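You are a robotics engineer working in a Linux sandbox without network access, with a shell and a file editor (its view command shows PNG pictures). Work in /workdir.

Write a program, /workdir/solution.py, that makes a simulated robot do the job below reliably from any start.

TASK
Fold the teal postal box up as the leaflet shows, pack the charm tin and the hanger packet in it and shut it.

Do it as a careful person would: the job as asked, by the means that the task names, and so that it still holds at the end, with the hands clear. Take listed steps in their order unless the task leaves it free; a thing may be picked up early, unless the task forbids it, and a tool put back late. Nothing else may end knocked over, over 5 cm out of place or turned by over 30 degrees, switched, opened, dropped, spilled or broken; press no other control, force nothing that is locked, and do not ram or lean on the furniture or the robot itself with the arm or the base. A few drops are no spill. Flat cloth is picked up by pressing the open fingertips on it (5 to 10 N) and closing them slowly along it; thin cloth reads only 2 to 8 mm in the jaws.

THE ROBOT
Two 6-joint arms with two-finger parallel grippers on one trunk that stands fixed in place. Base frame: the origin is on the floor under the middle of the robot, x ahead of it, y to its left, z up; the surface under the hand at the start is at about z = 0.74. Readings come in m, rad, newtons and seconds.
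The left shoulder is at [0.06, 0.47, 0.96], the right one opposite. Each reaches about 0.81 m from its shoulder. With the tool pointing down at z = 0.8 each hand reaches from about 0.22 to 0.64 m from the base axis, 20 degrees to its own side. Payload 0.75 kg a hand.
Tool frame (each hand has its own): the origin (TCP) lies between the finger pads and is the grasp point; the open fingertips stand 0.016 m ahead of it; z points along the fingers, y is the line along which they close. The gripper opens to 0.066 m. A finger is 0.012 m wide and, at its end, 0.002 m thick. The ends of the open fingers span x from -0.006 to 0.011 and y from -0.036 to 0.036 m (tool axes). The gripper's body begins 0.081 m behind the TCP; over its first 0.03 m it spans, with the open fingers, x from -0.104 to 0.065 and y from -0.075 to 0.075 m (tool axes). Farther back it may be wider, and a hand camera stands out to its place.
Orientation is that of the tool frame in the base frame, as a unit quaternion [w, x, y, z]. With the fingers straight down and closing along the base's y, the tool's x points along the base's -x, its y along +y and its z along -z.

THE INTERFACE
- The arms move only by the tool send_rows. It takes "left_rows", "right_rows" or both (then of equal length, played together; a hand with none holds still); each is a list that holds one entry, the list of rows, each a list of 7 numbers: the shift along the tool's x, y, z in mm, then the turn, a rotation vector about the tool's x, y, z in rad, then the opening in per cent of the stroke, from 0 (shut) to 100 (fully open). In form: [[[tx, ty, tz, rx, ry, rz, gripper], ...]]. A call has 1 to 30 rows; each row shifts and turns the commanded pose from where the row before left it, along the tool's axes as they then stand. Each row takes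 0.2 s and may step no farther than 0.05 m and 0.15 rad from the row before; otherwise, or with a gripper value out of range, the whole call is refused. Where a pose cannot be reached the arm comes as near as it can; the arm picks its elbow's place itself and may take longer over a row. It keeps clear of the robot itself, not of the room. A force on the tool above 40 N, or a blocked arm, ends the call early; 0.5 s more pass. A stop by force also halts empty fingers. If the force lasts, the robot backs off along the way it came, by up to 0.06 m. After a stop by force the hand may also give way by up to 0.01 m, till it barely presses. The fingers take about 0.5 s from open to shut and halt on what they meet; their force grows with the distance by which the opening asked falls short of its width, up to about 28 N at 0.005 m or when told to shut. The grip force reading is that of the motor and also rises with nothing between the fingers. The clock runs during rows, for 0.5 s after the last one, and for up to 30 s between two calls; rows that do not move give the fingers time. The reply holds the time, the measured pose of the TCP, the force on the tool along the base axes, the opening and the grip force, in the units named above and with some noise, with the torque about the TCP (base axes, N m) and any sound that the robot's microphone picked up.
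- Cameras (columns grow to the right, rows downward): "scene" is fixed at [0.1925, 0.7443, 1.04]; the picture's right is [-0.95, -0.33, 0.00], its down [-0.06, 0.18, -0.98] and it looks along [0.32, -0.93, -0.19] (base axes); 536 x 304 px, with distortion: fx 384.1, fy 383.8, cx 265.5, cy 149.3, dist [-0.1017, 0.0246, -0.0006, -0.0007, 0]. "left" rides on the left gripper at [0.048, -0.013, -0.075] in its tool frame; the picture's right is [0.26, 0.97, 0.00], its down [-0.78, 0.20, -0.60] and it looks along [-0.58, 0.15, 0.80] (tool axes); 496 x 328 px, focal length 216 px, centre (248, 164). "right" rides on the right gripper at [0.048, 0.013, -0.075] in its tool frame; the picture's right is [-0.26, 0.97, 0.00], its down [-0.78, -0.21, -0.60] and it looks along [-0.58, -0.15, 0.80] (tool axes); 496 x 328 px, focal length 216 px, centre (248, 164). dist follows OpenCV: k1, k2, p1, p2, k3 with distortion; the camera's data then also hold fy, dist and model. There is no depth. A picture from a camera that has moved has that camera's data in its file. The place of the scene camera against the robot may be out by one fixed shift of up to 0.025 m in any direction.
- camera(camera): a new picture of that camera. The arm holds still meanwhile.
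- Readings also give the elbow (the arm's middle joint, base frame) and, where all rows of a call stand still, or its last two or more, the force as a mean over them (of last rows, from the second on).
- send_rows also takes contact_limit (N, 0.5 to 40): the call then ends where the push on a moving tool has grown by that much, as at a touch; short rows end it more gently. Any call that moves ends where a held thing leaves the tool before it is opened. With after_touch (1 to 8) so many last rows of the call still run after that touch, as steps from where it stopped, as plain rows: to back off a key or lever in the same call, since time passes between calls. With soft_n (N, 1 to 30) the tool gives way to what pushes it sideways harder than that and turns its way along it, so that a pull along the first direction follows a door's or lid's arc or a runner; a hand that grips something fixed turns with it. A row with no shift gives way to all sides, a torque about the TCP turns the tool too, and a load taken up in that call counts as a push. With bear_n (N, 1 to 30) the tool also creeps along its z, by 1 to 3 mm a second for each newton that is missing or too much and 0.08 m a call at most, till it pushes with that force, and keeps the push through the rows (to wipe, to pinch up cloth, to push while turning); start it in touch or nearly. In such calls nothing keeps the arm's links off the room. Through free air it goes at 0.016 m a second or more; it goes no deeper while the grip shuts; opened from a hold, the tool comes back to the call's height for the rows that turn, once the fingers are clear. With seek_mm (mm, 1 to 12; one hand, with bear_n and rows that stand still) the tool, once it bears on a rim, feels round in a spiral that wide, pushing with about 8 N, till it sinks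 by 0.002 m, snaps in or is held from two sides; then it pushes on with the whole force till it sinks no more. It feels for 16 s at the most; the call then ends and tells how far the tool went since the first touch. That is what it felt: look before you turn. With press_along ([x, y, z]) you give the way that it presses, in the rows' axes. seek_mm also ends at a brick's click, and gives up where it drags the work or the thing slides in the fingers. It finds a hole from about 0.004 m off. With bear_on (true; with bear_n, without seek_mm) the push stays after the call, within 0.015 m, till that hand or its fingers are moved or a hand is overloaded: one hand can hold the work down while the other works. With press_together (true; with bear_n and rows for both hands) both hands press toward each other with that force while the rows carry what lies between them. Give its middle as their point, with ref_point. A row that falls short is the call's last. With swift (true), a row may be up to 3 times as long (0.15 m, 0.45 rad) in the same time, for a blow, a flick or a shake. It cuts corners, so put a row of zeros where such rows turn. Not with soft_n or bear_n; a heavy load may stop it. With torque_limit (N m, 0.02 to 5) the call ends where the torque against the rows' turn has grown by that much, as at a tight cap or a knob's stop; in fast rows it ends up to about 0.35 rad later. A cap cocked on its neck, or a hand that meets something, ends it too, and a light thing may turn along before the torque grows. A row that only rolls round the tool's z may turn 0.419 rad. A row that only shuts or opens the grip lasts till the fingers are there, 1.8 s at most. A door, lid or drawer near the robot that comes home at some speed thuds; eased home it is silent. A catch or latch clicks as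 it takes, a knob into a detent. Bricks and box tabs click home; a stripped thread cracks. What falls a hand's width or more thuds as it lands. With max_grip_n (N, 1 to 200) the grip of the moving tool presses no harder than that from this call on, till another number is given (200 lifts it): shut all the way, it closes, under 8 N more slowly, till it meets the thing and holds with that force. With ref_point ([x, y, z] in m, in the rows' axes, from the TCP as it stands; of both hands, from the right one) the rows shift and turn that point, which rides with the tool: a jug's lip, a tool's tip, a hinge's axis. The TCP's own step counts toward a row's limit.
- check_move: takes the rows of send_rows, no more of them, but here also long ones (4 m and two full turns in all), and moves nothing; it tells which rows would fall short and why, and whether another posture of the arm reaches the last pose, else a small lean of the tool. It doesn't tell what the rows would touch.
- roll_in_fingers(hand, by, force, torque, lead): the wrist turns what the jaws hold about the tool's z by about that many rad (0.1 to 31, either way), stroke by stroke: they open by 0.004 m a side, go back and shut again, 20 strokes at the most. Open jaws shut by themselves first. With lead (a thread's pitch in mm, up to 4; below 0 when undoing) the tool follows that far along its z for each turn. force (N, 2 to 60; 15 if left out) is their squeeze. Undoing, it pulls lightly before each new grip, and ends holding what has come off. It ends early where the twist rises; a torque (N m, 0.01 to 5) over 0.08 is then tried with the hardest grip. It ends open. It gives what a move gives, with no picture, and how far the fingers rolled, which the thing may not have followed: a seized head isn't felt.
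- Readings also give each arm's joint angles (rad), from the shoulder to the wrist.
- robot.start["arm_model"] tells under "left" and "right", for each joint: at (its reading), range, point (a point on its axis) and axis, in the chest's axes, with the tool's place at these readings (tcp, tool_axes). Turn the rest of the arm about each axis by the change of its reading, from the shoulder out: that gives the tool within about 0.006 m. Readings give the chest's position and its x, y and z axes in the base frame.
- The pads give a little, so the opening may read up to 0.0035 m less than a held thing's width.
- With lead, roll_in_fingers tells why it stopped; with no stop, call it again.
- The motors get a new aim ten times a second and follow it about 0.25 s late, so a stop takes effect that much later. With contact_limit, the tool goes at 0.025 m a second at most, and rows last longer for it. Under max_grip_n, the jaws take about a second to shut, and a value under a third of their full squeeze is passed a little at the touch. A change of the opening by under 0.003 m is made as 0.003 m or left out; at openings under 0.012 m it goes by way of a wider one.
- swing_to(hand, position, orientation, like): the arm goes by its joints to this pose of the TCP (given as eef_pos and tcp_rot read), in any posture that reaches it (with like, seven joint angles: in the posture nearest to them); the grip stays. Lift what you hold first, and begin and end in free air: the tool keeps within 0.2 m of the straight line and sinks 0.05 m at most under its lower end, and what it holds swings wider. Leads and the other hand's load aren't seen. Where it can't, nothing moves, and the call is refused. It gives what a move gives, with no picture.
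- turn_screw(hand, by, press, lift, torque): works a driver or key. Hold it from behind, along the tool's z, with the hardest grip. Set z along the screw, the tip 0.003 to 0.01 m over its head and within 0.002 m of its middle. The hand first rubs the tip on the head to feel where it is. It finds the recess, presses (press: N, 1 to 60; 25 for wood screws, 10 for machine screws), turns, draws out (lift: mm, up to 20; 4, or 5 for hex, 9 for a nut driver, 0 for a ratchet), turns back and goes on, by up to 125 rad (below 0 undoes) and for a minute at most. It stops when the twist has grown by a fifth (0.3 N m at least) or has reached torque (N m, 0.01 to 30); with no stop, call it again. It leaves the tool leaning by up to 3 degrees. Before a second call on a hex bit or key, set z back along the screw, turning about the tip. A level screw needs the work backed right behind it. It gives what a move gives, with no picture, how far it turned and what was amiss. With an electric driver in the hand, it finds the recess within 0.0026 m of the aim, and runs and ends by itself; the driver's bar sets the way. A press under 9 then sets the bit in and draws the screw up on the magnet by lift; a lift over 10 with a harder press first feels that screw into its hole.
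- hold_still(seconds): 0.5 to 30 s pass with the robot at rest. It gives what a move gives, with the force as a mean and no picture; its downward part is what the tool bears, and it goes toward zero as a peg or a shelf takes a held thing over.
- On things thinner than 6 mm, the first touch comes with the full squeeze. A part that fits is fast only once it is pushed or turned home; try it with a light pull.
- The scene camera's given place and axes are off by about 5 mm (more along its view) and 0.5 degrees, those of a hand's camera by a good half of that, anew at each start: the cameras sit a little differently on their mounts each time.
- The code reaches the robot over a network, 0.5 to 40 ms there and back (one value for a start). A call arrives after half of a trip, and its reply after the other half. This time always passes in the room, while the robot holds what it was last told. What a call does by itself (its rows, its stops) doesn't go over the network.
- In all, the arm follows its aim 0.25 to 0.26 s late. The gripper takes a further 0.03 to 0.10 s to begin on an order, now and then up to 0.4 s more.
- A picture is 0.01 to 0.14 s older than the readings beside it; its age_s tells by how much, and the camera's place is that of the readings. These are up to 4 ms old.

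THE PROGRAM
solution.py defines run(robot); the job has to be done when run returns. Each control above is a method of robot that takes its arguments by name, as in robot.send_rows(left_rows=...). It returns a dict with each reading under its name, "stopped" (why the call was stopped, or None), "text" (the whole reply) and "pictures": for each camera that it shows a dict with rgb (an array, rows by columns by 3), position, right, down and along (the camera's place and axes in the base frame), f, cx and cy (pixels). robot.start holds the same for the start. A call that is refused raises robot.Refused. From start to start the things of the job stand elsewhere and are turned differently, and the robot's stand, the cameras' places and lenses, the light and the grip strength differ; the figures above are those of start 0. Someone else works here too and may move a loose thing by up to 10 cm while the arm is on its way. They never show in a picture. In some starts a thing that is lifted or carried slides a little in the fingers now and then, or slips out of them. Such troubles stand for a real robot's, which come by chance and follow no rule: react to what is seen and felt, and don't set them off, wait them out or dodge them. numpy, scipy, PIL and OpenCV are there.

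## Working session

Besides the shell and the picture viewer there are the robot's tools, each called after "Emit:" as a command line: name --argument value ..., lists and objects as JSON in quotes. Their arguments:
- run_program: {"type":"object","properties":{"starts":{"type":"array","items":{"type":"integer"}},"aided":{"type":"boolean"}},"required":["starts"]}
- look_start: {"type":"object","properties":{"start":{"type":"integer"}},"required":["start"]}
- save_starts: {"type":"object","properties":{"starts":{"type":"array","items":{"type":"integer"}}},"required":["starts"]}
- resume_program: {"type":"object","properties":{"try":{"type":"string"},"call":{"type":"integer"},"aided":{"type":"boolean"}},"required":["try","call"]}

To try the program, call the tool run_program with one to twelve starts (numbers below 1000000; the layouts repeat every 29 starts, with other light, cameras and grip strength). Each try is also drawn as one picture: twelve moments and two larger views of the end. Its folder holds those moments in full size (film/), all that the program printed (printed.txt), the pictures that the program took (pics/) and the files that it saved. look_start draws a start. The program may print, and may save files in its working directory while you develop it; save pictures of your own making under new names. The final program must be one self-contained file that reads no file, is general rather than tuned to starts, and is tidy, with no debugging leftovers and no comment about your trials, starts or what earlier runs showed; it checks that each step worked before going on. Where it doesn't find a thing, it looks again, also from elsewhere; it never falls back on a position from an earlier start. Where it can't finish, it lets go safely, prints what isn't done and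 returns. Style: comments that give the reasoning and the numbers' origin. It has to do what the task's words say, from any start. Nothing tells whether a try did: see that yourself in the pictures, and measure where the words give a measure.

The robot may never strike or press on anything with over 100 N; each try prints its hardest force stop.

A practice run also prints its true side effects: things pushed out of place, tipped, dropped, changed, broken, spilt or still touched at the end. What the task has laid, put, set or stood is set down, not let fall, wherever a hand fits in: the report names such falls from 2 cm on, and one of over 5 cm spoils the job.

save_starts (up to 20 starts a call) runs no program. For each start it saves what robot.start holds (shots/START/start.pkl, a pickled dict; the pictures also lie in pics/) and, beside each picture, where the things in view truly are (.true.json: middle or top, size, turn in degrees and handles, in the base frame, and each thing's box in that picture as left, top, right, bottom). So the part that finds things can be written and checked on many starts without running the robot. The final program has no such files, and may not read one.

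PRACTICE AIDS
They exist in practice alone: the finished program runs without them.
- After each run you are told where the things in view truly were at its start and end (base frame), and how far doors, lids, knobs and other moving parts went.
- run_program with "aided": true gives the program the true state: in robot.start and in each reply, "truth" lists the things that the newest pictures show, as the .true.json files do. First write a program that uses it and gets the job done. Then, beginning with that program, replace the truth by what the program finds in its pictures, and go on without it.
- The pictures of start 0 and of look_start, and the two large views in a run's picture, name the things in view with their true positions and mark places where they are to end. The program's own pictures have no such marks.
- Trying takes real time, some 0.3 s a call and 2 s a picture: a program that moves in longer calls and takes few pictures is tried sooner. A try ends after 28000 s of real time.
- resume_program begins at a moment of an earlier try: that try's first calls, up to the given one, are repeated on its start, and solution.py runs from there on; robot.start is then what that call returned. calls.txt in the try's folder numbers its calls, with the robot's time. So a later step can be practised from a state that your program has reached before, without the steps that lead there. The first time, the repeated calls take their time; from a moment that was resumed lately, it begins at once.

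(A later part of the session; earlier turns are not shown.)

```bash
cd /workdir; cat src/d_rig.py src/e_room.py
```

```text
# ---------------------------------------------------------------- moving the arms
STROKE = 0.066
STIFFNESS = vec(100, 320, 240, 25, 130, 25)


def between(a, b, s):
    return a[0] + (b[0] - a[0]) * s, a[1] @ expm(logm(a[1].T @ b[1]) * s)


class Arm:
    def __init__(self, hand):
        self.hand = hand
        # Joint friction leaves waist, shoulder and elbow behind their aim: [when turning down, when turning up].
        self.lags = np.radians([[0.1, -0.05], [0.95, -0.5], [0.3, -0.4]])
        self.lag = np.zeros(3)
        self.run = np.zeros(3)
        self.turn_trim = np.zeros(3)
        self.push = np.zeros(3)
        self.pushing = np.zeros(3)


class Rig:
    def __init__(self, robot):
        self.robot, self.reading = robot, robot.start
        self.eyes = Eyes()
        self.arms = {h: Arm(h) for h in HANDS}
        for h, arm in self.arms.items():
            arm.width = self.width(h)
            self.resync(h)

    def read(self, hand):
        return np.array(self.reading[hand + "_eef_pos"]), from_quat(self.reading[hand + "_tcp_rot"])

    def joints(self, hand):
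        return np.delete(self.reading[hand + "_joint angles"], 2)

    def width(self, hand):
        return self.reading[hand + "_grip_width"]

    def pose(self, hand):
        return self.eyes.true_pose(hand, *self.read(hand), self.joints(hand))

    def resync(self, hand):
        arm = self.arms[hand]
        arm.command, arm.q = self.read(hand), self.joints(hand)
        arm.aim = self.pose(hand)
        arm.lag, arm.run, arm.push, arm.pushing = np.zeros((4, 3))

    def restate(self, hand):
        """After a row fell short the robot's commanded pose isn't known; an absolute move makes it known again."""
        p, R = self.arms[hand].command
        try:
            self.reading = self.call("swing_to", hand=hand, position=p.tolist(), orientation=to_quat(R),
                                     like=list(self.reading[hand + "_joint angles"]))
        except self.robot.Refused:
            pass

    def _command(self, hand, pose):
        """The pose to ask for so that the hand truly comes to rest at pose."""
        arm = self.arms[hand]
        q = min((wrap(ik(hand, *pose, flip)[0] - self.eyes.offsets(hand) - arm.q) for flip in (False, True)),
                key=lambda step: np.abs(step).sum()) + arm.q
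        q[[3, 5]] = np.clip(q[[3, 5]], -3.03, 3.03)
        dq = (q - arm.q)[:3]
        arm.run = np.where(arm.run * dq > 0, arm.run + dq, np.where(np.abs(dq) > 2e-4, dq, arm.run))
        arm.lag += (np.where(dq > 0, arm.lags[:, 1], arm.lags[:, 0]) - arm.lag) * np.minimum(1, np.abs(dq) / 0.002)
        arm.q, arm.aim = q, pose
        q = q.copy()
        q[:3] -= arm.lag
        change = arm.push - arm.pushing
        arm.pushing = arm.pushing + change * min(1, 3 / (np.linalg.norm(change) + 1e-9))
        p, R, axes, points = fk(hand, q, True)
        q += np.cross(axes, p + R[:, 2] * 0.016 - points) @ arm.pushing / STIFFNESS
        p, R = fk(hand, q)
        return p, expm(arm.turn_trim) @ R

    def play(self, paths, widths=None, pushes=None, **options):
        """Run the hands along lists of true poses, one row each. False if the robot stopped early."""
        count = len(next(iter(paths.values())))
        widths = {h: np.broadcast_to((widths or {}).get(h, self.arms[h].width), count) for h in paths}
        pushes = {h: np.broadcast_to((pushes or {}).get(h, self.arms[h].push), (count, 3)) for h in paths}
        extra = max(0, max(self.ramp(h) for h in paths) - count)
        pushes = {h: np.pad(f, ((0, extra), (0, 0)), "edge") for h, f in pushes.items()}
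        paths = {h: path + path[-1:] * extra for h, path in paths.items()}
        widths = {h: np.pad(w, (0, extra), "edge") for h, w in widths.items()}
        count += extra
        for first in range(0, count, 30):
            rows = {}
            for h, path in paths.items():
                arm, out = self.arms[h], []
                for pose, arm.width, arm.push in list(zip(path, widths[h], pushes[h]))[first:first + 30]:
                    (p0, R0), (p1, R1) = arm.command, self._command(h, pose)
                    need = max(np.linalg.norm(p1 - p0) / 0.049, np.linalg.norm(logm(R0.T @ R1)) / 0.149)
                    arm.command = p1, R1 = between((p0, R0), (p1, R1), 1 / max(1, need))
                    opening = np.clip(100 * arm.width / STROKE, 0, 100)
                    out.append([float(v) for v in (*(R0.T @ (p1 - p0) * 1000), *logm(R0.T @ R1), opening)])
                rows[h + "_rows"] = [out]
            self.reading = self.call("send_rows", **rows, **options)
            if self.reading["stopped"] or "out of reach" in self.reading["text"]:
                for h in paths:
                    self.resync(h)
                    if not self.reading["stopped"]:
                        self.restate(h)
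                return False
        return True

    def ramp(self, hand):
        return int(np.ceil(np.linalg.norm(self.arms[hand].push - self.arms[hand].pushing) / 3 - 1e-6))

    def bear(self, pushes):
        """Change the forces that the hands put on what they touch, without moving them."""
        for h, push in pushes.items():
            self.arms[h].push = push
        return self.play({h: [self.arms[h].aim] for h in pushes})

    def call(self, name, **args):
        return getattr(self.robot, name)(**args)

    def move(self, ways, step=0.025, turn=0.11, widths=None, rows=1, **options):
        """Go through each hand's list of poses in straight lines, at most step m and turn rad a row."""
        ways = {h: [self.arms[h].aim] + (w if isinstance(w, list) else [w]) for h, w in ways.items()}
        paths = {h: [] for h in ways}
        for i in range(len(next(iter(ways.values()))) - 1):
            count = max(rows, *(int(np.ceil(max(np.linalg.norm(w[i + 1][0] - w[i][0]) / step,
                                                np.linalg.norm(logm(w[i][1].T @ w[i + 1][1])) / turn)))
                                for w in ways.values()))
            for h, w in ways.items():
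                paths[h] += [between(w[i], w[i + 1], (k + 1) / count) for k in range(count)]
        return self.play(paths, widths, **options)

    def route(self, hand, pose):
        """Poses along the straight line in joint space, which stays clear of the wrist's singular stretch."""
        start, end = self.arms[hand].q + self.eyes.offsets(hand), ik(hand, *pose)[0]
        count = int(np.abs(end - start).max() / 0.25) + 2
        return [fk(hand, start + (end - start) * (k + 1) / count) for k in range(count)]

    def travel(self, poses, widths=None):
        routes = {h: self.route(h, pose) for h, pose in poses.items()}
        count = max(len(r) for r in routes.values())
        return self.move({h: r + r[-1:] * (count - len(r)) for h, r in routes.items()}, 0.035, 0.12, widths)

    def error(self, hand):
        return self.pose(hand)[0] - self.arms[hand].aim[0]

    def force(self, hand):
        """The force that the fingertips put on what they touch, from how far the joints' springs are drawn."""
        p, R, axes, points = fk(hand, self.joints(hand), True)
        J = np.cross(axes, p + R[:, 2] * 0.016 - points)
        return self.arms[hand].pushing - np.linalg.solve((J.T / STIFFNESS) @ J, tip_of(self.pose(hand)) - tip_of(self.arms[hand].aim))

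    def learn(self, hand):
        """In free air, what is left between command and reading is the friction's doing."""
        arm = self.arms[hand]
        p, R = self.read(hand)
        _, _, axes, points = fk(hand, self.joints(hand), True)
        lag = np.linalg.solve(np.cross(axes[:3], p - points[:3]).T, p - arm.command[0])
        arm.turn_trim -= 0.5 * logm(self.pose(hand)[1] @ arm.aim[1].T)
        arm.turn_trim = np.clip(arm.turn_trim, -0.04, 0.04)
        for j in range(3):
            change = lag[j] - arm.lag[j]
            if abs(arm.run[j]) > 0.003:
                side = int(arm.run[j] > 0)
                arm.lags[j, side] += 0.7 * (lag[j] - arm.lags[j, side])
            else:
                arm.lags[j] += 0.3 * change
            if j == 0:
                arm.lags[0] = arm.lags[0].mean() + np.radians([0.07, -0.07])
        arm.lags[:, 0] = np.maximum(arm.lags[:, 0], arm.lags[:, 1])
        arm.lag = lag
        arm.q = arm.q.copy()
        arm.q[:3] += np.linalg.solve(np.cross(axes[:3], p - points[:3]).T, self.error(hand))

    def settle(self, *hands, within=0.001, tries=4):
        for _ in range(tries):
            off = [h for h in hands if np.linalg.norm(self.error(h)) > within]
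            if not off:
                return True
            for h in off:
                self.learn(h)
            self.play({h: [self.arms[h].aim] for h in off})
        return all(np.linalg.norm(self.error(h)) < 2 * within for h in hands)

    def grip(self, hand, width, **options):
        return self.play({hand: [self.arms[hand].aim] * 2}, {hand: width}, **options)

    def look(self, camera):
        return View(camera, self.call("camera", camera=camera)["pictures"][camera], self.reading)


def tip_pose(point, R, width=0.0, side=0):
    """The tool pose that puts a fingertip's inner edge (side -1 or 1; 0: the shut pair's end) at point."""
    return point - R @ vec(0.0034, side * width / 2, 0.0161), R


def tip_of(pose, width=0.0, side=0):
    return pose[0] + pose[1] @ vec(0.0034, side * width / 2, 0.0161)


def lowest(R, width):
    """How far the fingers' lowest corner lies under the tool's origin."""
    return -min((finger(width, s, True) @ R[2]).min() for s in (-1, 1))


def lowest_of_tip(R):
    return -(R @ vec(0.0034, 0, 0.0161))[2]


# ---------------------------------------------------------------- room to move
LIMITS = np.array([[-3.05, -1.82, 0.035, -3.05, 0.2, -3.05], [3.05, 1.22, 3.1, 3.05, 2.2, 3.05]])
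STAND = 0.165, 0.835


def hand_points(pose, width):
    return pose[0] + np.vstack([BODY_SKIN, finger_skin(width)]) @ pose[1].T


def gap_to_box(points, box, skip=()):
    gaps = [1.0]
    for name, (R, t) in box.frames().items():
        if name in skip:
            continue
        panel, q = PANELS[name], (points - t) @ R
        aside = (q @ panel.normals.T - (panel.normals * panel.corners).sum(1)).max(1)
        gaps.append(np.hypot(np.maximum(aside, 0), q[:, 2]).min() - CARD / 2)
    return min(gaps)


def gap_to_stand(points):
    return np.maximum(points[:, 0] - STAND[0], points[:, 2] - STAND[1]).min()


def joint_margin(hand, pose):
    """Least distance of a joint from its end in rad; a nearly stretched arm counts as one at its end."""
    q, reach = ik(hand, *pose)
    return min((q - LIMITS[0]).min(), (LIMITS[1] - q).min(), (UPPER + FORE - reach) * 10)


def gap_between(points, others):
    return cKDTree(others).query(points)[0].min()


def touching(box, name, point, R, width, sides):
    """The tool pose in which these fingers touch the panel's outer face, their tip over point (u, v)."""
    panel, (A, t) = PANELS[name], box.frames()[name]
    p = tip_pose(box.on(name, *point), R, width, sides[0] if len(sides) == 1 else 0)[0]
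    q = (p + finger_skin(width, sides, 0.0015) @ R.T - t) @ A
    over = (q @ panel.normals.T <= (panel.normals * panel.corners).sum(1)).all(1)
    return p - A[:, 2] * (q[over, 2].max() + CARD / 2), R
```

```bash
cd /workdir; cat src/f_job.py
```

```text
# ---------------------------------------------------------------- the job
PLACES = {(s * u, v): name + tag * len(name) ** 0 * (name in ("fear", "bear", "wing")) for s, tag in ((1, "R"), (-1, "L"))
          for name, u, v in (("fear", 96, -72), ("bear", 96, 72), ("wing", 87, 150), ("inner", 40, -118),
                             ("flap", 40, 206), ("base", 0, -10), ("back", 0, 80), ("lid", 0, 165))}
DRAG = {h: frame(vec(0.1, SIGN[h] * 0.5, -1), x=vec(-1, -SIGN[h], 0)) for h in HANDS}


class Arc:
    """Poses of the open gripper whose outer finger follows a panel round its crease."""

    def __init__(self, box, name, edge, side, width, lean_along, camera):
        R, t = box.frames()[PANELS[name].parent]
        self.centre, self.out = t + R @ PANELS[name].hinge, R @ PANELS[name].outward
        self.along = np.cross(self.out, Z) * np.sign(np.cross(self.out, Z) @ side)
        self.edge, self.width, self.floor = edge, width, 0.0
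        self.upright = rot(np.cross(Z, self.along), lean_along) @ frame(-Z, x=self.along * camera)

    def radial(self, angle):
        return self.out * np.cos(np.radians(angle)) + Z * np.sin(np.radians(angle))

    def pose(self, angle, radius, lean, along=0.0):
        """The pad's end at this place round the crease, its lowest corner level with the panel's underside."""
        R = rot(np.cross(Z, self.out), lean) @ self.upright
        end = finger(self.width, np.sign(R[:, 1] @ self.out))[:4] @ R.T
        lead = end.mean(0)
        lead = lead + self.out * ((end - lead) @ self.out).min() + Z * (end - lead)[:, 2].min()
        point = self.centre + self.along * along + self.radial(angle) * radius + Z * (self.floor - CARD / 2)
        return point - lead, R


class Job:
    def __init__(self, rig):
        self.rig = rig
        self.box = None

    def orient(self, yaw):
        """Fix which arm works at the lid and which at the front; everything after this is mirror-symmetric."""
        self.flip = 1 if np.cos(yaw) > 0 else -1
        self.lid_hand, self.front_hand = HANDS[::self.flip]
        self.far, self.near = "RL"[::self.flip]

    def at(self, a, v, w):
        return self.box.at(self.flip * a, v, w)

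    def dir(self, a, v, w=0):
        return self.box.dir(self.flip * a, v, w)

    def local(self, p):
        return self.box.local(p) * [self.flip, 1, 1]

    def stance(self, lean_a, lean_v, camera):
        """Fingers down, the wrist leaning by these degrees along a and v, the camera facing this way (a, v)."""
        return frame(-self.dir(np.tan(np.radians(lean_a)), np.tan(np.radians(lean_v)), 1), x=self.dir(*camera))

    def press(self, hand, point, R, width, force):
        """Come down on point, feel its true height and bear on it."""
        rig, arm = self.rig, self.rig.arms[hand]
        drop = lowest(R, width) - lowest_of_tip(R)
        rig.move({hand: tip_pose(point + Z * (drop + 0.005), R)}, 0.012, widths={hand: width})
        rig.settle(hand, tries=1)
        arm.push = -Z * 8
        rig.move({hand: tip_pose(point + Z * drop, R)}, 0.003)
        arm.push = -Z * force
        rig.move({hand: (arm.aim[0] + Z * rig.error(hand)[2], R)}, rows=2)

    def release(self, hand, rise=0.03):
        arm = self.rig.arms[hand]
        arm.push = np.zeros(3)
        self.rig.move({hand: (arm.aim[0] + Z * 0.004, arm.aim[1])}, rows=2)
        self.rig.move({hand: (arm.aim[0] + Z * rise, arm.aim[1])})

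    def observe(self, cameras, shift=0.004, yaw=1.5, **creases):
        views = [self.rig.look(c) for c in cameras]
        self.box = self.rig.eyes.fit(views, self.box, spread(shift, yaw, **creases), reaches=(16, 10, 6, 4, 2, 2))
        return self.box

    def room(self, hand, pose, width=0.0):
        """How much room the arm has in this pose, in m; a joint's margin of 0.1 rad counts as 0.01 m."""
        q = ik(hand, *pose)[0] - self.rig.eyes.offsets(hand)
        asked = fk(hand, q)
        return min(joint_margin(hand, asked) / 10, gap_to_stand(hand_points(asked, width)) - 0.017,
                   gap_to_stand(hand_points(pose, width)))

    def find_flat(self, radius=0.05, turn=30):
        views = [self.rig.look(c) for c in HANDS + ("scene",)]
        for view in views:
            self.rig.eyes.mask(view)
        self.box.x[:6] = search_blank(views, self.box, radius, range(-turn, turn + 1, 3))[1].x[:6]
        self.box = self.rig.eyes.fit(views, self.box, spread(0.01, 3), reaches=(16, 10, 6, 4, 2, 2))

    def plan_slide(self, goal):
        """The two places to bear on that take the blank farthest toward goal, and the poses on the way."""
        change = goal.x - self.box.x
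        change[2:5], change[6:] = 0, 0
        change[5] = (change[5] + np.pi) % (2 * np.pi) - np.pi
        count = int(max(np.linalg.norm(change[:2]) / 0.03, abs(change[5]) / 0.17)) + 1
        stages = [self.box.copy() for _ in range(count + 1)]
        for k, stage in enumerate(stages):
            stage.x += change * k / count
        reach = {}
        flat = self.flat_panels()
        places = [place for place, name in PLACES.items() if name in flat]
        for h, place in product(HANDS, places):
            poses = [(tip_pose(stage.at(*place, 2.8), DRAG[h]), stage) for stage in stages]
            good = [pose[0][0] > 0.28 and self.clearance(h, [(pose, stage)], 0, flat) > 0.003 for pose, stage in poses]
            reach[h, place] = (good + [False]).index(False)
        best = None
        for pair in permutations(places, 2):
            apart = np.array([stage.at(*pair[0], 0) - stage.at(*pair[1], 0) for stage in stages])
            n = min(reach["left", pair[0]], reach["right", pair[1]], (list(apart[:, 1] > 0.07) + [False]).index(False))
            length = np.linalg.norm(apart[0])
            if n > 1 and length > 0.08 and (best is None or n + length > best[0]):
                best = n + length, dict(zip(HANDS, pair)), stages[:n]
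        return best[1:]

    def slide(self, goal):
        """Drag the blank toward the pose goal with a finger of each hand bearing on it."""
        rig = self.rig
        places, stages = self.plan_slide(goal)
        self.withdraw(*HANDS)
        self.approach({h: tip_pose(self.box.at(*places[h], 2.8), DRAG[h]) for h in HANDS}, dict.fromkeys(HANDS, 0.0))
        for h in HANDS:
            self.press(h, self.box.at(*places[h], 2.8), DRAG[h], 0.0, 9)
        tips = {h: self.box.local(tip_of(rig.pose(h))) for h in HANDS}
        for self.box in stages[1:]:
            ways = {h: tip_pose(self.box.at(*tips[h]), DRAG[h]) for h in HANDS}
            for h in HANDS:
                rig.arms[h].push = -Z * 9 + unit(ways[h][0] - rig.arms[h].aim[0]) * 5
            rig.move(ways, 0.006)
        for h in HANDS:
            rig.arms[h].aim = rig.pose(h)[0], DRAG[h]
            self.release(h, 0.09)
        self.find_flat()

    def other(self, hand):
        return HANDS[hand == "left"]

    def clearance(self, hand, stages, width=0.0, touches=(), others=None):
        """The least room over the stages (pose, box): to joint ends, stand, table, box and the other hand's points."""
        least = np.inf
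        for (a, _), (b, _) in zip(stages, stages[1:]):
            poses = [between(a, b, s) for s in np.linspace(0, 1, 6)]
            jump = np.abs(np.diff([ik(hand, *pose)[0] for pose in poses], axis=0)).max()
            least = min(least, (1 - jump) / 10, *(joint_margin(hand, pose) / 10 for pose in poses))
        for pose, box in stages:
            if least < -0.01:
                break
            body, fingers = (pose[0] + part @ pose[1].T for part in (BODY_SKIN, finger_skin(width)))
            least = min(least, self.room(hand, pose, width), body[:, 2].min() - TABLE - 0.005)
            if least > -0.01:
                least = min(least, gap_to_box(body, box) - 0.005, gap_to_box(fingers, box, touches) + 0.002)
            if least > -0.01 and others is not None:
                least = min(least, others.query(np.vstack([body, fingers]))[0].min() - 0.015)
        return least

    def choose(self, options, judge, enough=0.01):
        """The first option that leaves enough room, else the one that leaves most."""
        best = -np.inf, None
        for option in options:
            score = judge(option)
            if score > best[0]:
                best = score, option
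            if score >= enough:
                break
        self.chosen(*best)
        return best[1]

    def chosen(self, score, option):
        pass

    def swept(self, stages, width=0.0):
        return cKDTree(np.vstack([hand_points(pose, width) for pose, _ in stages]))

    def withdraw(self, *hands):
        """Straight up out of the box, then toward the arm's own side."""
        rig, ways = self.rig, {}
        for h in hands:
            rig.arms[h].push = np.zeros(3)
            p, R = rig.arms[h].aim
            up = p + Z * max(0, TABLE + 0.08 - p[2])
            ways[h] = [(p + (up - p) * 0.1, R), (up, R), (self.aside(h, up), R)]
        rig.move(ways)

    def aside(self, hand, p):
        return vec(np.clip(p[0], 0.33, 0.42), -SIGN[hand] * max(0.16, -SIGN[hand] * p[1]), max(p[2], TABLE + 0.12))

    def approach(self, poses, widths):
        """From the arm's own side to just over these poses."""
        rig = self.rig
        rig.travel({h: (self.aside(h, p), R) for h, (p, R) in poses.items()}, widths)
        rig.move({h: (vec(p[0], p[1], max(p[2] + 0.02, TABLE + 0.08)), R) for h, (p, R) in poses.items()})

    def plan_hold(self, hand, places, stages, width):
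        """Where and how this hand bears on a flat panel, clear of the box in all its states and of the other hand."""
        own = 1 if hand == self.lid_hand else -1
        boxes, others = [box for _, box in stages], self.swept(stages, width)

        def pose_of(option):
            place, lean_v, lean_a, camera = option
            R = self.stance(lean_a, own * lean_v, (np.sin(np.radians(camera)), own * np.cos(np.radians(camera))))
            return tip_pose(self.at(*place, 2.8), R)

        def judge(option):
            return self.clearance(hand, [(pose_of(option), box) for box in boxes], 0.0, self.flat_panels(), others)

        return pose_of(self.choose(product(places, (35, 25, 45, 15), (0, 15, -15), (-90, 90, 0, -45, 45, 180)), judge))

    def flat_panels(self):
        frames = self.box.frames()
        return [n for n, (R, t) in frames.items() if (t + PANELS[n].corners @ R.T)[:, 2].max() < TABLE + 0.008]

    def crease(self, name, along=0.0):
        R, t = self.box.frames()[PANELS[name].parent]
        panel = PANELS[name]
        return t + R @ (panel.hinge + panel.axis * along), R @ panel.outward, R @ panel.axis

    def bring(self, x, lid_y, within=0.012):
        """Slide the blank till it lies along y with its floor's middle at x, and lid_y toward the lid's hand."""
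        goal = Box(x, self.flip * lid_y, np.pi * (self.flip < 0))
        for _ in range(5):
            turn = (goal.x[5] - self.box.x[5] + np.pi) % (2 * np.pi) - np.pi
            if np.linalg.norm((goal.x - self.box.x)[:2] * [1, 0.5]) < within and abs(turn) < 0.08:
                return
            self.slide(goal)

    def own(self, hand):
        return self.dir(0, 1 if hand == self.lid_hand else -1)

    def hold(self, hand, pose, force):
        self.press(hand, tip_of(pose), pose[1], 0.0, force)

    def prise(self, hand, arc, lean, preload, along, top):
        """Lift a panel by its cut edge with the pad of one finger; False if the finger slips off."""
        rig, arm, holder = self.rig, self.rig.arms[hand], self.other(hand)
        arc.floor = 0.004
        rig.move({hand: arc.pose(0, arc.edge + 0.008, lean, along)}, 0.012)
        rig.settle(hand, tries=1)
        arc.floor, arm.push = 0.0, -Z * 9
        rig.move({hand: arc.pose(0, arc.edge + 0.008, lean, along)}, 0.002)
        arc.floor = rig.error(hand)[2]
        arm.push = -Z * 8 - arc.out * 12
        rig.move({hand: arc.pose(0, arc.edge, lean, along)}, 0.002)
        rig.bear({hand: -Z * 6 - arc.out * preload, holder: -Z * 24 + arc.out * preload / 2})
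        along += rig.error(hand) @ arc.along
        self.note("loaded", [hand])
        angles = np.linspace(0, top, int(np.radians(top) * arc.edge / 0.003) + 2)[1:]
        rig.play({hand: [arc.pose(a, arc.edge, lean + a / 5, along) for a in angles]},
                 pushes={hand: [arc.radial(a + 90) * 3 - arc.radial(a) * preload for a in angles]})
        self.note("lifted", [hand])
        return rig.error(hand) @ arc.out > -0.015

    def let_down(self, hand, arc, angle, lean, along):
        """Take the finger off the lifted edge and back to over the table beyond it."""
        rig = self.rig
        rig.bear({hand: np.zeros(3), self.other(hand): -Z * 18})
        rig.move({hand: [arc.pose(angle, arc.edge + 0.012, lean, along),
                         arc.pose(angle / 2, arc.edge + 0.014, lean, along)]}, 0.012)

    def open_crease(self, hand, arc, along=0.0, top=33, preloads=(17, 15, 20, 13)):
        for preload in preloads:
            held = self.prise(hand, arc, 5, preload, along, top)
            self.let_down(hand, arc, top, 5, along)
            if held:
                return True
        return False

    def fold_side(self, tag, hand, top=160):
        rig, name, holder = self.rig, "side" + tag, self.other(hand)
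        a, v = (1 if tag == self.far else -1), (1 if hand == self.lid_hand else -1)
        marks = (0, 0.047, 5, -0.01), (0, 0.047, 15, 0.015), (90, 0.032, 20, 0.015), (top, 0.032, 20, 0.015)

        def arc_of(option):
            return Arc(self.box, name, 0.039, self.own(hand), 0.06, *option)

        def stages(option):
            return [(arc_of(option).pose(*mark), self.box.copy(**{name: mark[0]})) for mark in marks]

        option = self.choose(product((30, 20, 38), (-1, 1)),
                             lambda o: self.clearance(hand, stages(o), 0.06, self.flat_panels() + [name]), 0.005)
        arc = arc_of(option)
        hold = self.plan_hold(holder, [(10 * a, -30 * v), (0, -42 * v)], stages(option), 0.06)
        self.approach({hand: arc.pose(*marks[0]), holder: hold}, {hand: arc.width, holder: 0.0})
        self.hold(holder, hold, 20)
        if self.box[name] > 4.5 or self.open_crease(hand, arc, -0.01):
            arc.edge = 0.037
            self.prise(hand, arc, 15, 10, 0.015, 36)
            angles = np.linspace(45, top, 16)
            rig.play({hand: [arc.pose(t, 0.032, 20, 0.015) for t in angles]},
                     pushes={hand: [arc.radial(t + 90) * 4 for t in angles]})
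            for _ in range(3):
                short = -rig.error(hand) @ arc.radial(top + 80)
                self.note("short", [hand])
                if short < 0.002:
                    break
                rig.bear({hand: arc.radial(top + 80) * (np.linalg.norm(rig.arms[hand].push) + 3)})
            rig.call("hold_still", seconds=10)
            self.note("over", [hand])
            rig.bear({hand: np.zeros(3), holder: -Z * 10})
            rig.move({hand: [arc.pose(135, 0.038, 20, 0.015), arc.pose(105, 0.055, 20, 0.015)]}, 0.008)
            self.box[name] = 77
        self.withdraw(*HANDS)

    def fold_ear(self, end, tag, top=152):
        rig, name, side = self.rig, end + tag, "side" + tag
        hand = self.front_hand if end == "fear" else self.lid_hand
        holder, a, v = self.other(hand), (1 if tag == self.far else -1), (1 if end == "bear" else -1)
        first = self.box[name]

        def stage(camera, angle, wall=None):
            wall = np.interp(angle, (first, 30), (self.box[side], 88)) if wall is None else wall
            box = self.box.copy(**{name: angle, side: wall})
            R = frame(-Z, x=camera * box.copy(**{name: max(angle, 0)}).frames()[name][0] @ PANELS[name].outward)
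            return tip_pose(box.on(name, self.flip * a * 96, v * 88), R), box

        camera = self.choose((1, -1), lambda c: self.clearance(
            hand, [stage(c, t) for t in np.linspace(first, top, 6)], 0.0, [name, side]), 0.02)
        start = stage(camera, first)
        path = [stage(camera, t) for t in np.linspace(max(first, 0), top, 21)]
        hold = self.plan_hold(holder, [(0, -72 * v), (0, -40 * v)], [start] + path[::4], 0.0)
        self.approach({hand: start[0], holder: hold}, {hand: 0.04, holder: 0.0})
        self.hold(holder, hold, 16)
        rig.move({hand: start[0]}, 0.012)
        rig.settle(hand, tries=2)
        if first < 0:
            rig.play({hand: [stage(camera, t)[0] for t in np.linspace(first, 0, 8)]}, {hand: np.linspace(0.03, 0.012, 8)})
        rig.grip(hand, 0.0, max_grip_n=12)
        self.note("pinch %.1f" % (rig.width(hand) * 1e3), [hand])
        n = len(path) // 3
        for part in (path[:n], path[n:2 * n], path[2 * n:]):
            rig.play({hand: [pose for pose, _ in part]}, pushes={hand: [box.frames()[name][0][:, 2] * 3 for _, box in part]})
            self.note("ear", [hand])
        rig.call("hold_still", seconds=6)
        rig.arms[hand].push = np.zeros(3)
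        rig.play({hand: [stage(camera, t, 90)[0] for t in np.linspace(top, 90, 10)]})
        self.note("back", [hand])
        rig.grip(hand, 0.016)
        self.box[name] = self.box[side] = 90
        self.withdraw(*HANDS)

    def raise_front(self):
        rig, hand, holder = self.rig, self.front_hand, self.lid_hand

        def arc_of(option):
            return Arc(self.box, "front", 0.0828, X, 0.04, *option)

        def stages(option):
            return [(arc_of(option).pose(t, r, lean), self.box.copy(front=min(t, 90)))
                    for t, r, lean in ((0, 0.09, 5), (0, 0.09, 25), (60, 0.07, 25), (100, 0.07, 25))]

        option = self.choose(product((0, 12, -12), (-1, 1)),
                             lambda o: self.clearance(hand, stages(o), 0.04, ["base", "front", "top", "inner"]), 0.005)
        arc = arc_of(option)
        hold = self.plan_hold(holder, [(0, 30), (0, 40)], stages(option), 0.04)
        self.approach({hand: arc.pose(0, 0.09, 5), holder: hold}, {hand: arc.width, holder: 0.0})
        self.hold(holder, hold, 20)
        if self.open_crease(hand, arc, top=30, preloads=(12, 10, 15, 12)):
            arc.edge = 0.078
            self.prise(hand, arc, 25, 5, 0.0, 30)
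            for angles in (np.linspace(35, 65, 8), np.linspace(70, 100, 8)):
                rig.play({hand: [arc.pose(t, 0.07, 28) for t in angles]}, pushes={hand: [arc.radial(t + 90) * 3 for t in angles]})
                self.note("front", [hand])
            rig.call("hold_still", seconds=6)
            rig.arms[hand].push = np.zeros(3)
            rig.move({hand: [arc.pose(75, 0.075, 28), arc.pose(50, 0.09, 28), arc.pose(50, 0.125, 28)]}, 0.012)
            self.note("free", [hand])

    def straddle(self, roll, front=90):
        """Pose and opening that put the inner finger on the inner wall and the outer one behind the front wall."""
        top = min(roll - min(roll / 5, 10), 92)
        box = self.box.copy(front=front, top=top, inner=roll - top)
        R = self.stance(0, -np.interp(roll, (60, 110), (25, 0)), (-1, 0))
        inner = int(np.sign(R[:, 1] @ self.dir(0, 1)))
        tip = tip_of(touching(box, "inner", (0, -127), R, 0.0, (inner,)))
        wall = self.at(0, -55.6 - np.interp(roll, (75, 120), (5, 0)), 0)
        width = np.clip((tip - wall) @ self.dir(0, 1) / abs(R[:, 1] @ self.dir(0, 1)), 0.0 if roll > 90 else 0.04, STROKE)
        return tip_pose(tip, R, width, inner), width, box

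    def fold_leaf(self, name, top=172):
        """Fold a wing or the flap over onto the lid, which the other hand presses flat on the table."""
        rig, hand, holder = self.rig, self.lid_hand, self.front_hand
        u = np.sign(PANELS[name].outward[0])
        flat, width = self.box.copy(lid=0, back=0), 0.035

        def stage(option, angle):
            lean_a, camera = option
            if name == "flap":
                point, lean = (self.flip * 25, np.interp(angle, (20, 60), (214, 215))), np.interp(angle, (20, 120), (48, 30))
            else:
                point, lean = (u * 96, np.interp(angle, (20, 80), (168, 163))), np.interp(angle, (60, 150), (48, 35))
            R = self.stance(lean_a, lean, (camera, 0))
            box = flat.copy(**{name: angle})
            return touching(box, name, point, R, width, (int(np.sign(R[:, 1] @ self.dir(0, 1))),)), box

        first = 24
        option = self.choose(product((0, 12, -12), (-1, 1)), lambda o: self.clearance(
            hand, [stage(o, t) for t in np.linspace(first, top, 5)], width, ["lid", name]), 0.006)
        path = [stage(option, t) for t in np.linspace(first, top, 21)]
        places = [(-20, 146)] if name == "flap" else [(self.flip * u * 15, 130), (0, 125)]
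        hold = self.plan_hold(holder, places, path[::4], width)
        under, R = path[0][0]
        under[2] = TABLE + lowest(R, width) + 0.001
        behind = under + self.dir(0, 1) * 0.02
        self.approach({hand: (behind, R), holder: hold}, {hand: width, holder: 0.0})
        rig.move({hand: (behind + Z * 0.004, R)}, 0.012)
        rig.settle(hand, tries=2)
        rig.move({hand: (under, R)}, 0.004)
        self.note("under", [hand])
        rig.move({holder: (hold[0] + Z * 0.016, hold[1])})
        self.hold(holder, hold, 22)
        self.note("held")
        for part in (path[:7], path[7:14], path[14:]):
            rig.play({hand: [pose for pose, _ in part]}, pushes={hand: [box.frames()[name][0][:, 2] * 7 for _, box in part]})
            self.note("leaf", [hand])
        rig.call("hold_still", seconds=8)
        self.note("over", [hand])
        rig.arms[hand].push = np.zeros(3)
        rig.play({hand: [stage(option, t)[0] for t in np.linspace(top, 80, 8)]})
        self.box[name] = 0.58 * top
        self.release(holder, 0.02)
        self.withdraw(*HANDS)

    def note(self, tag, hands):
        pass
```

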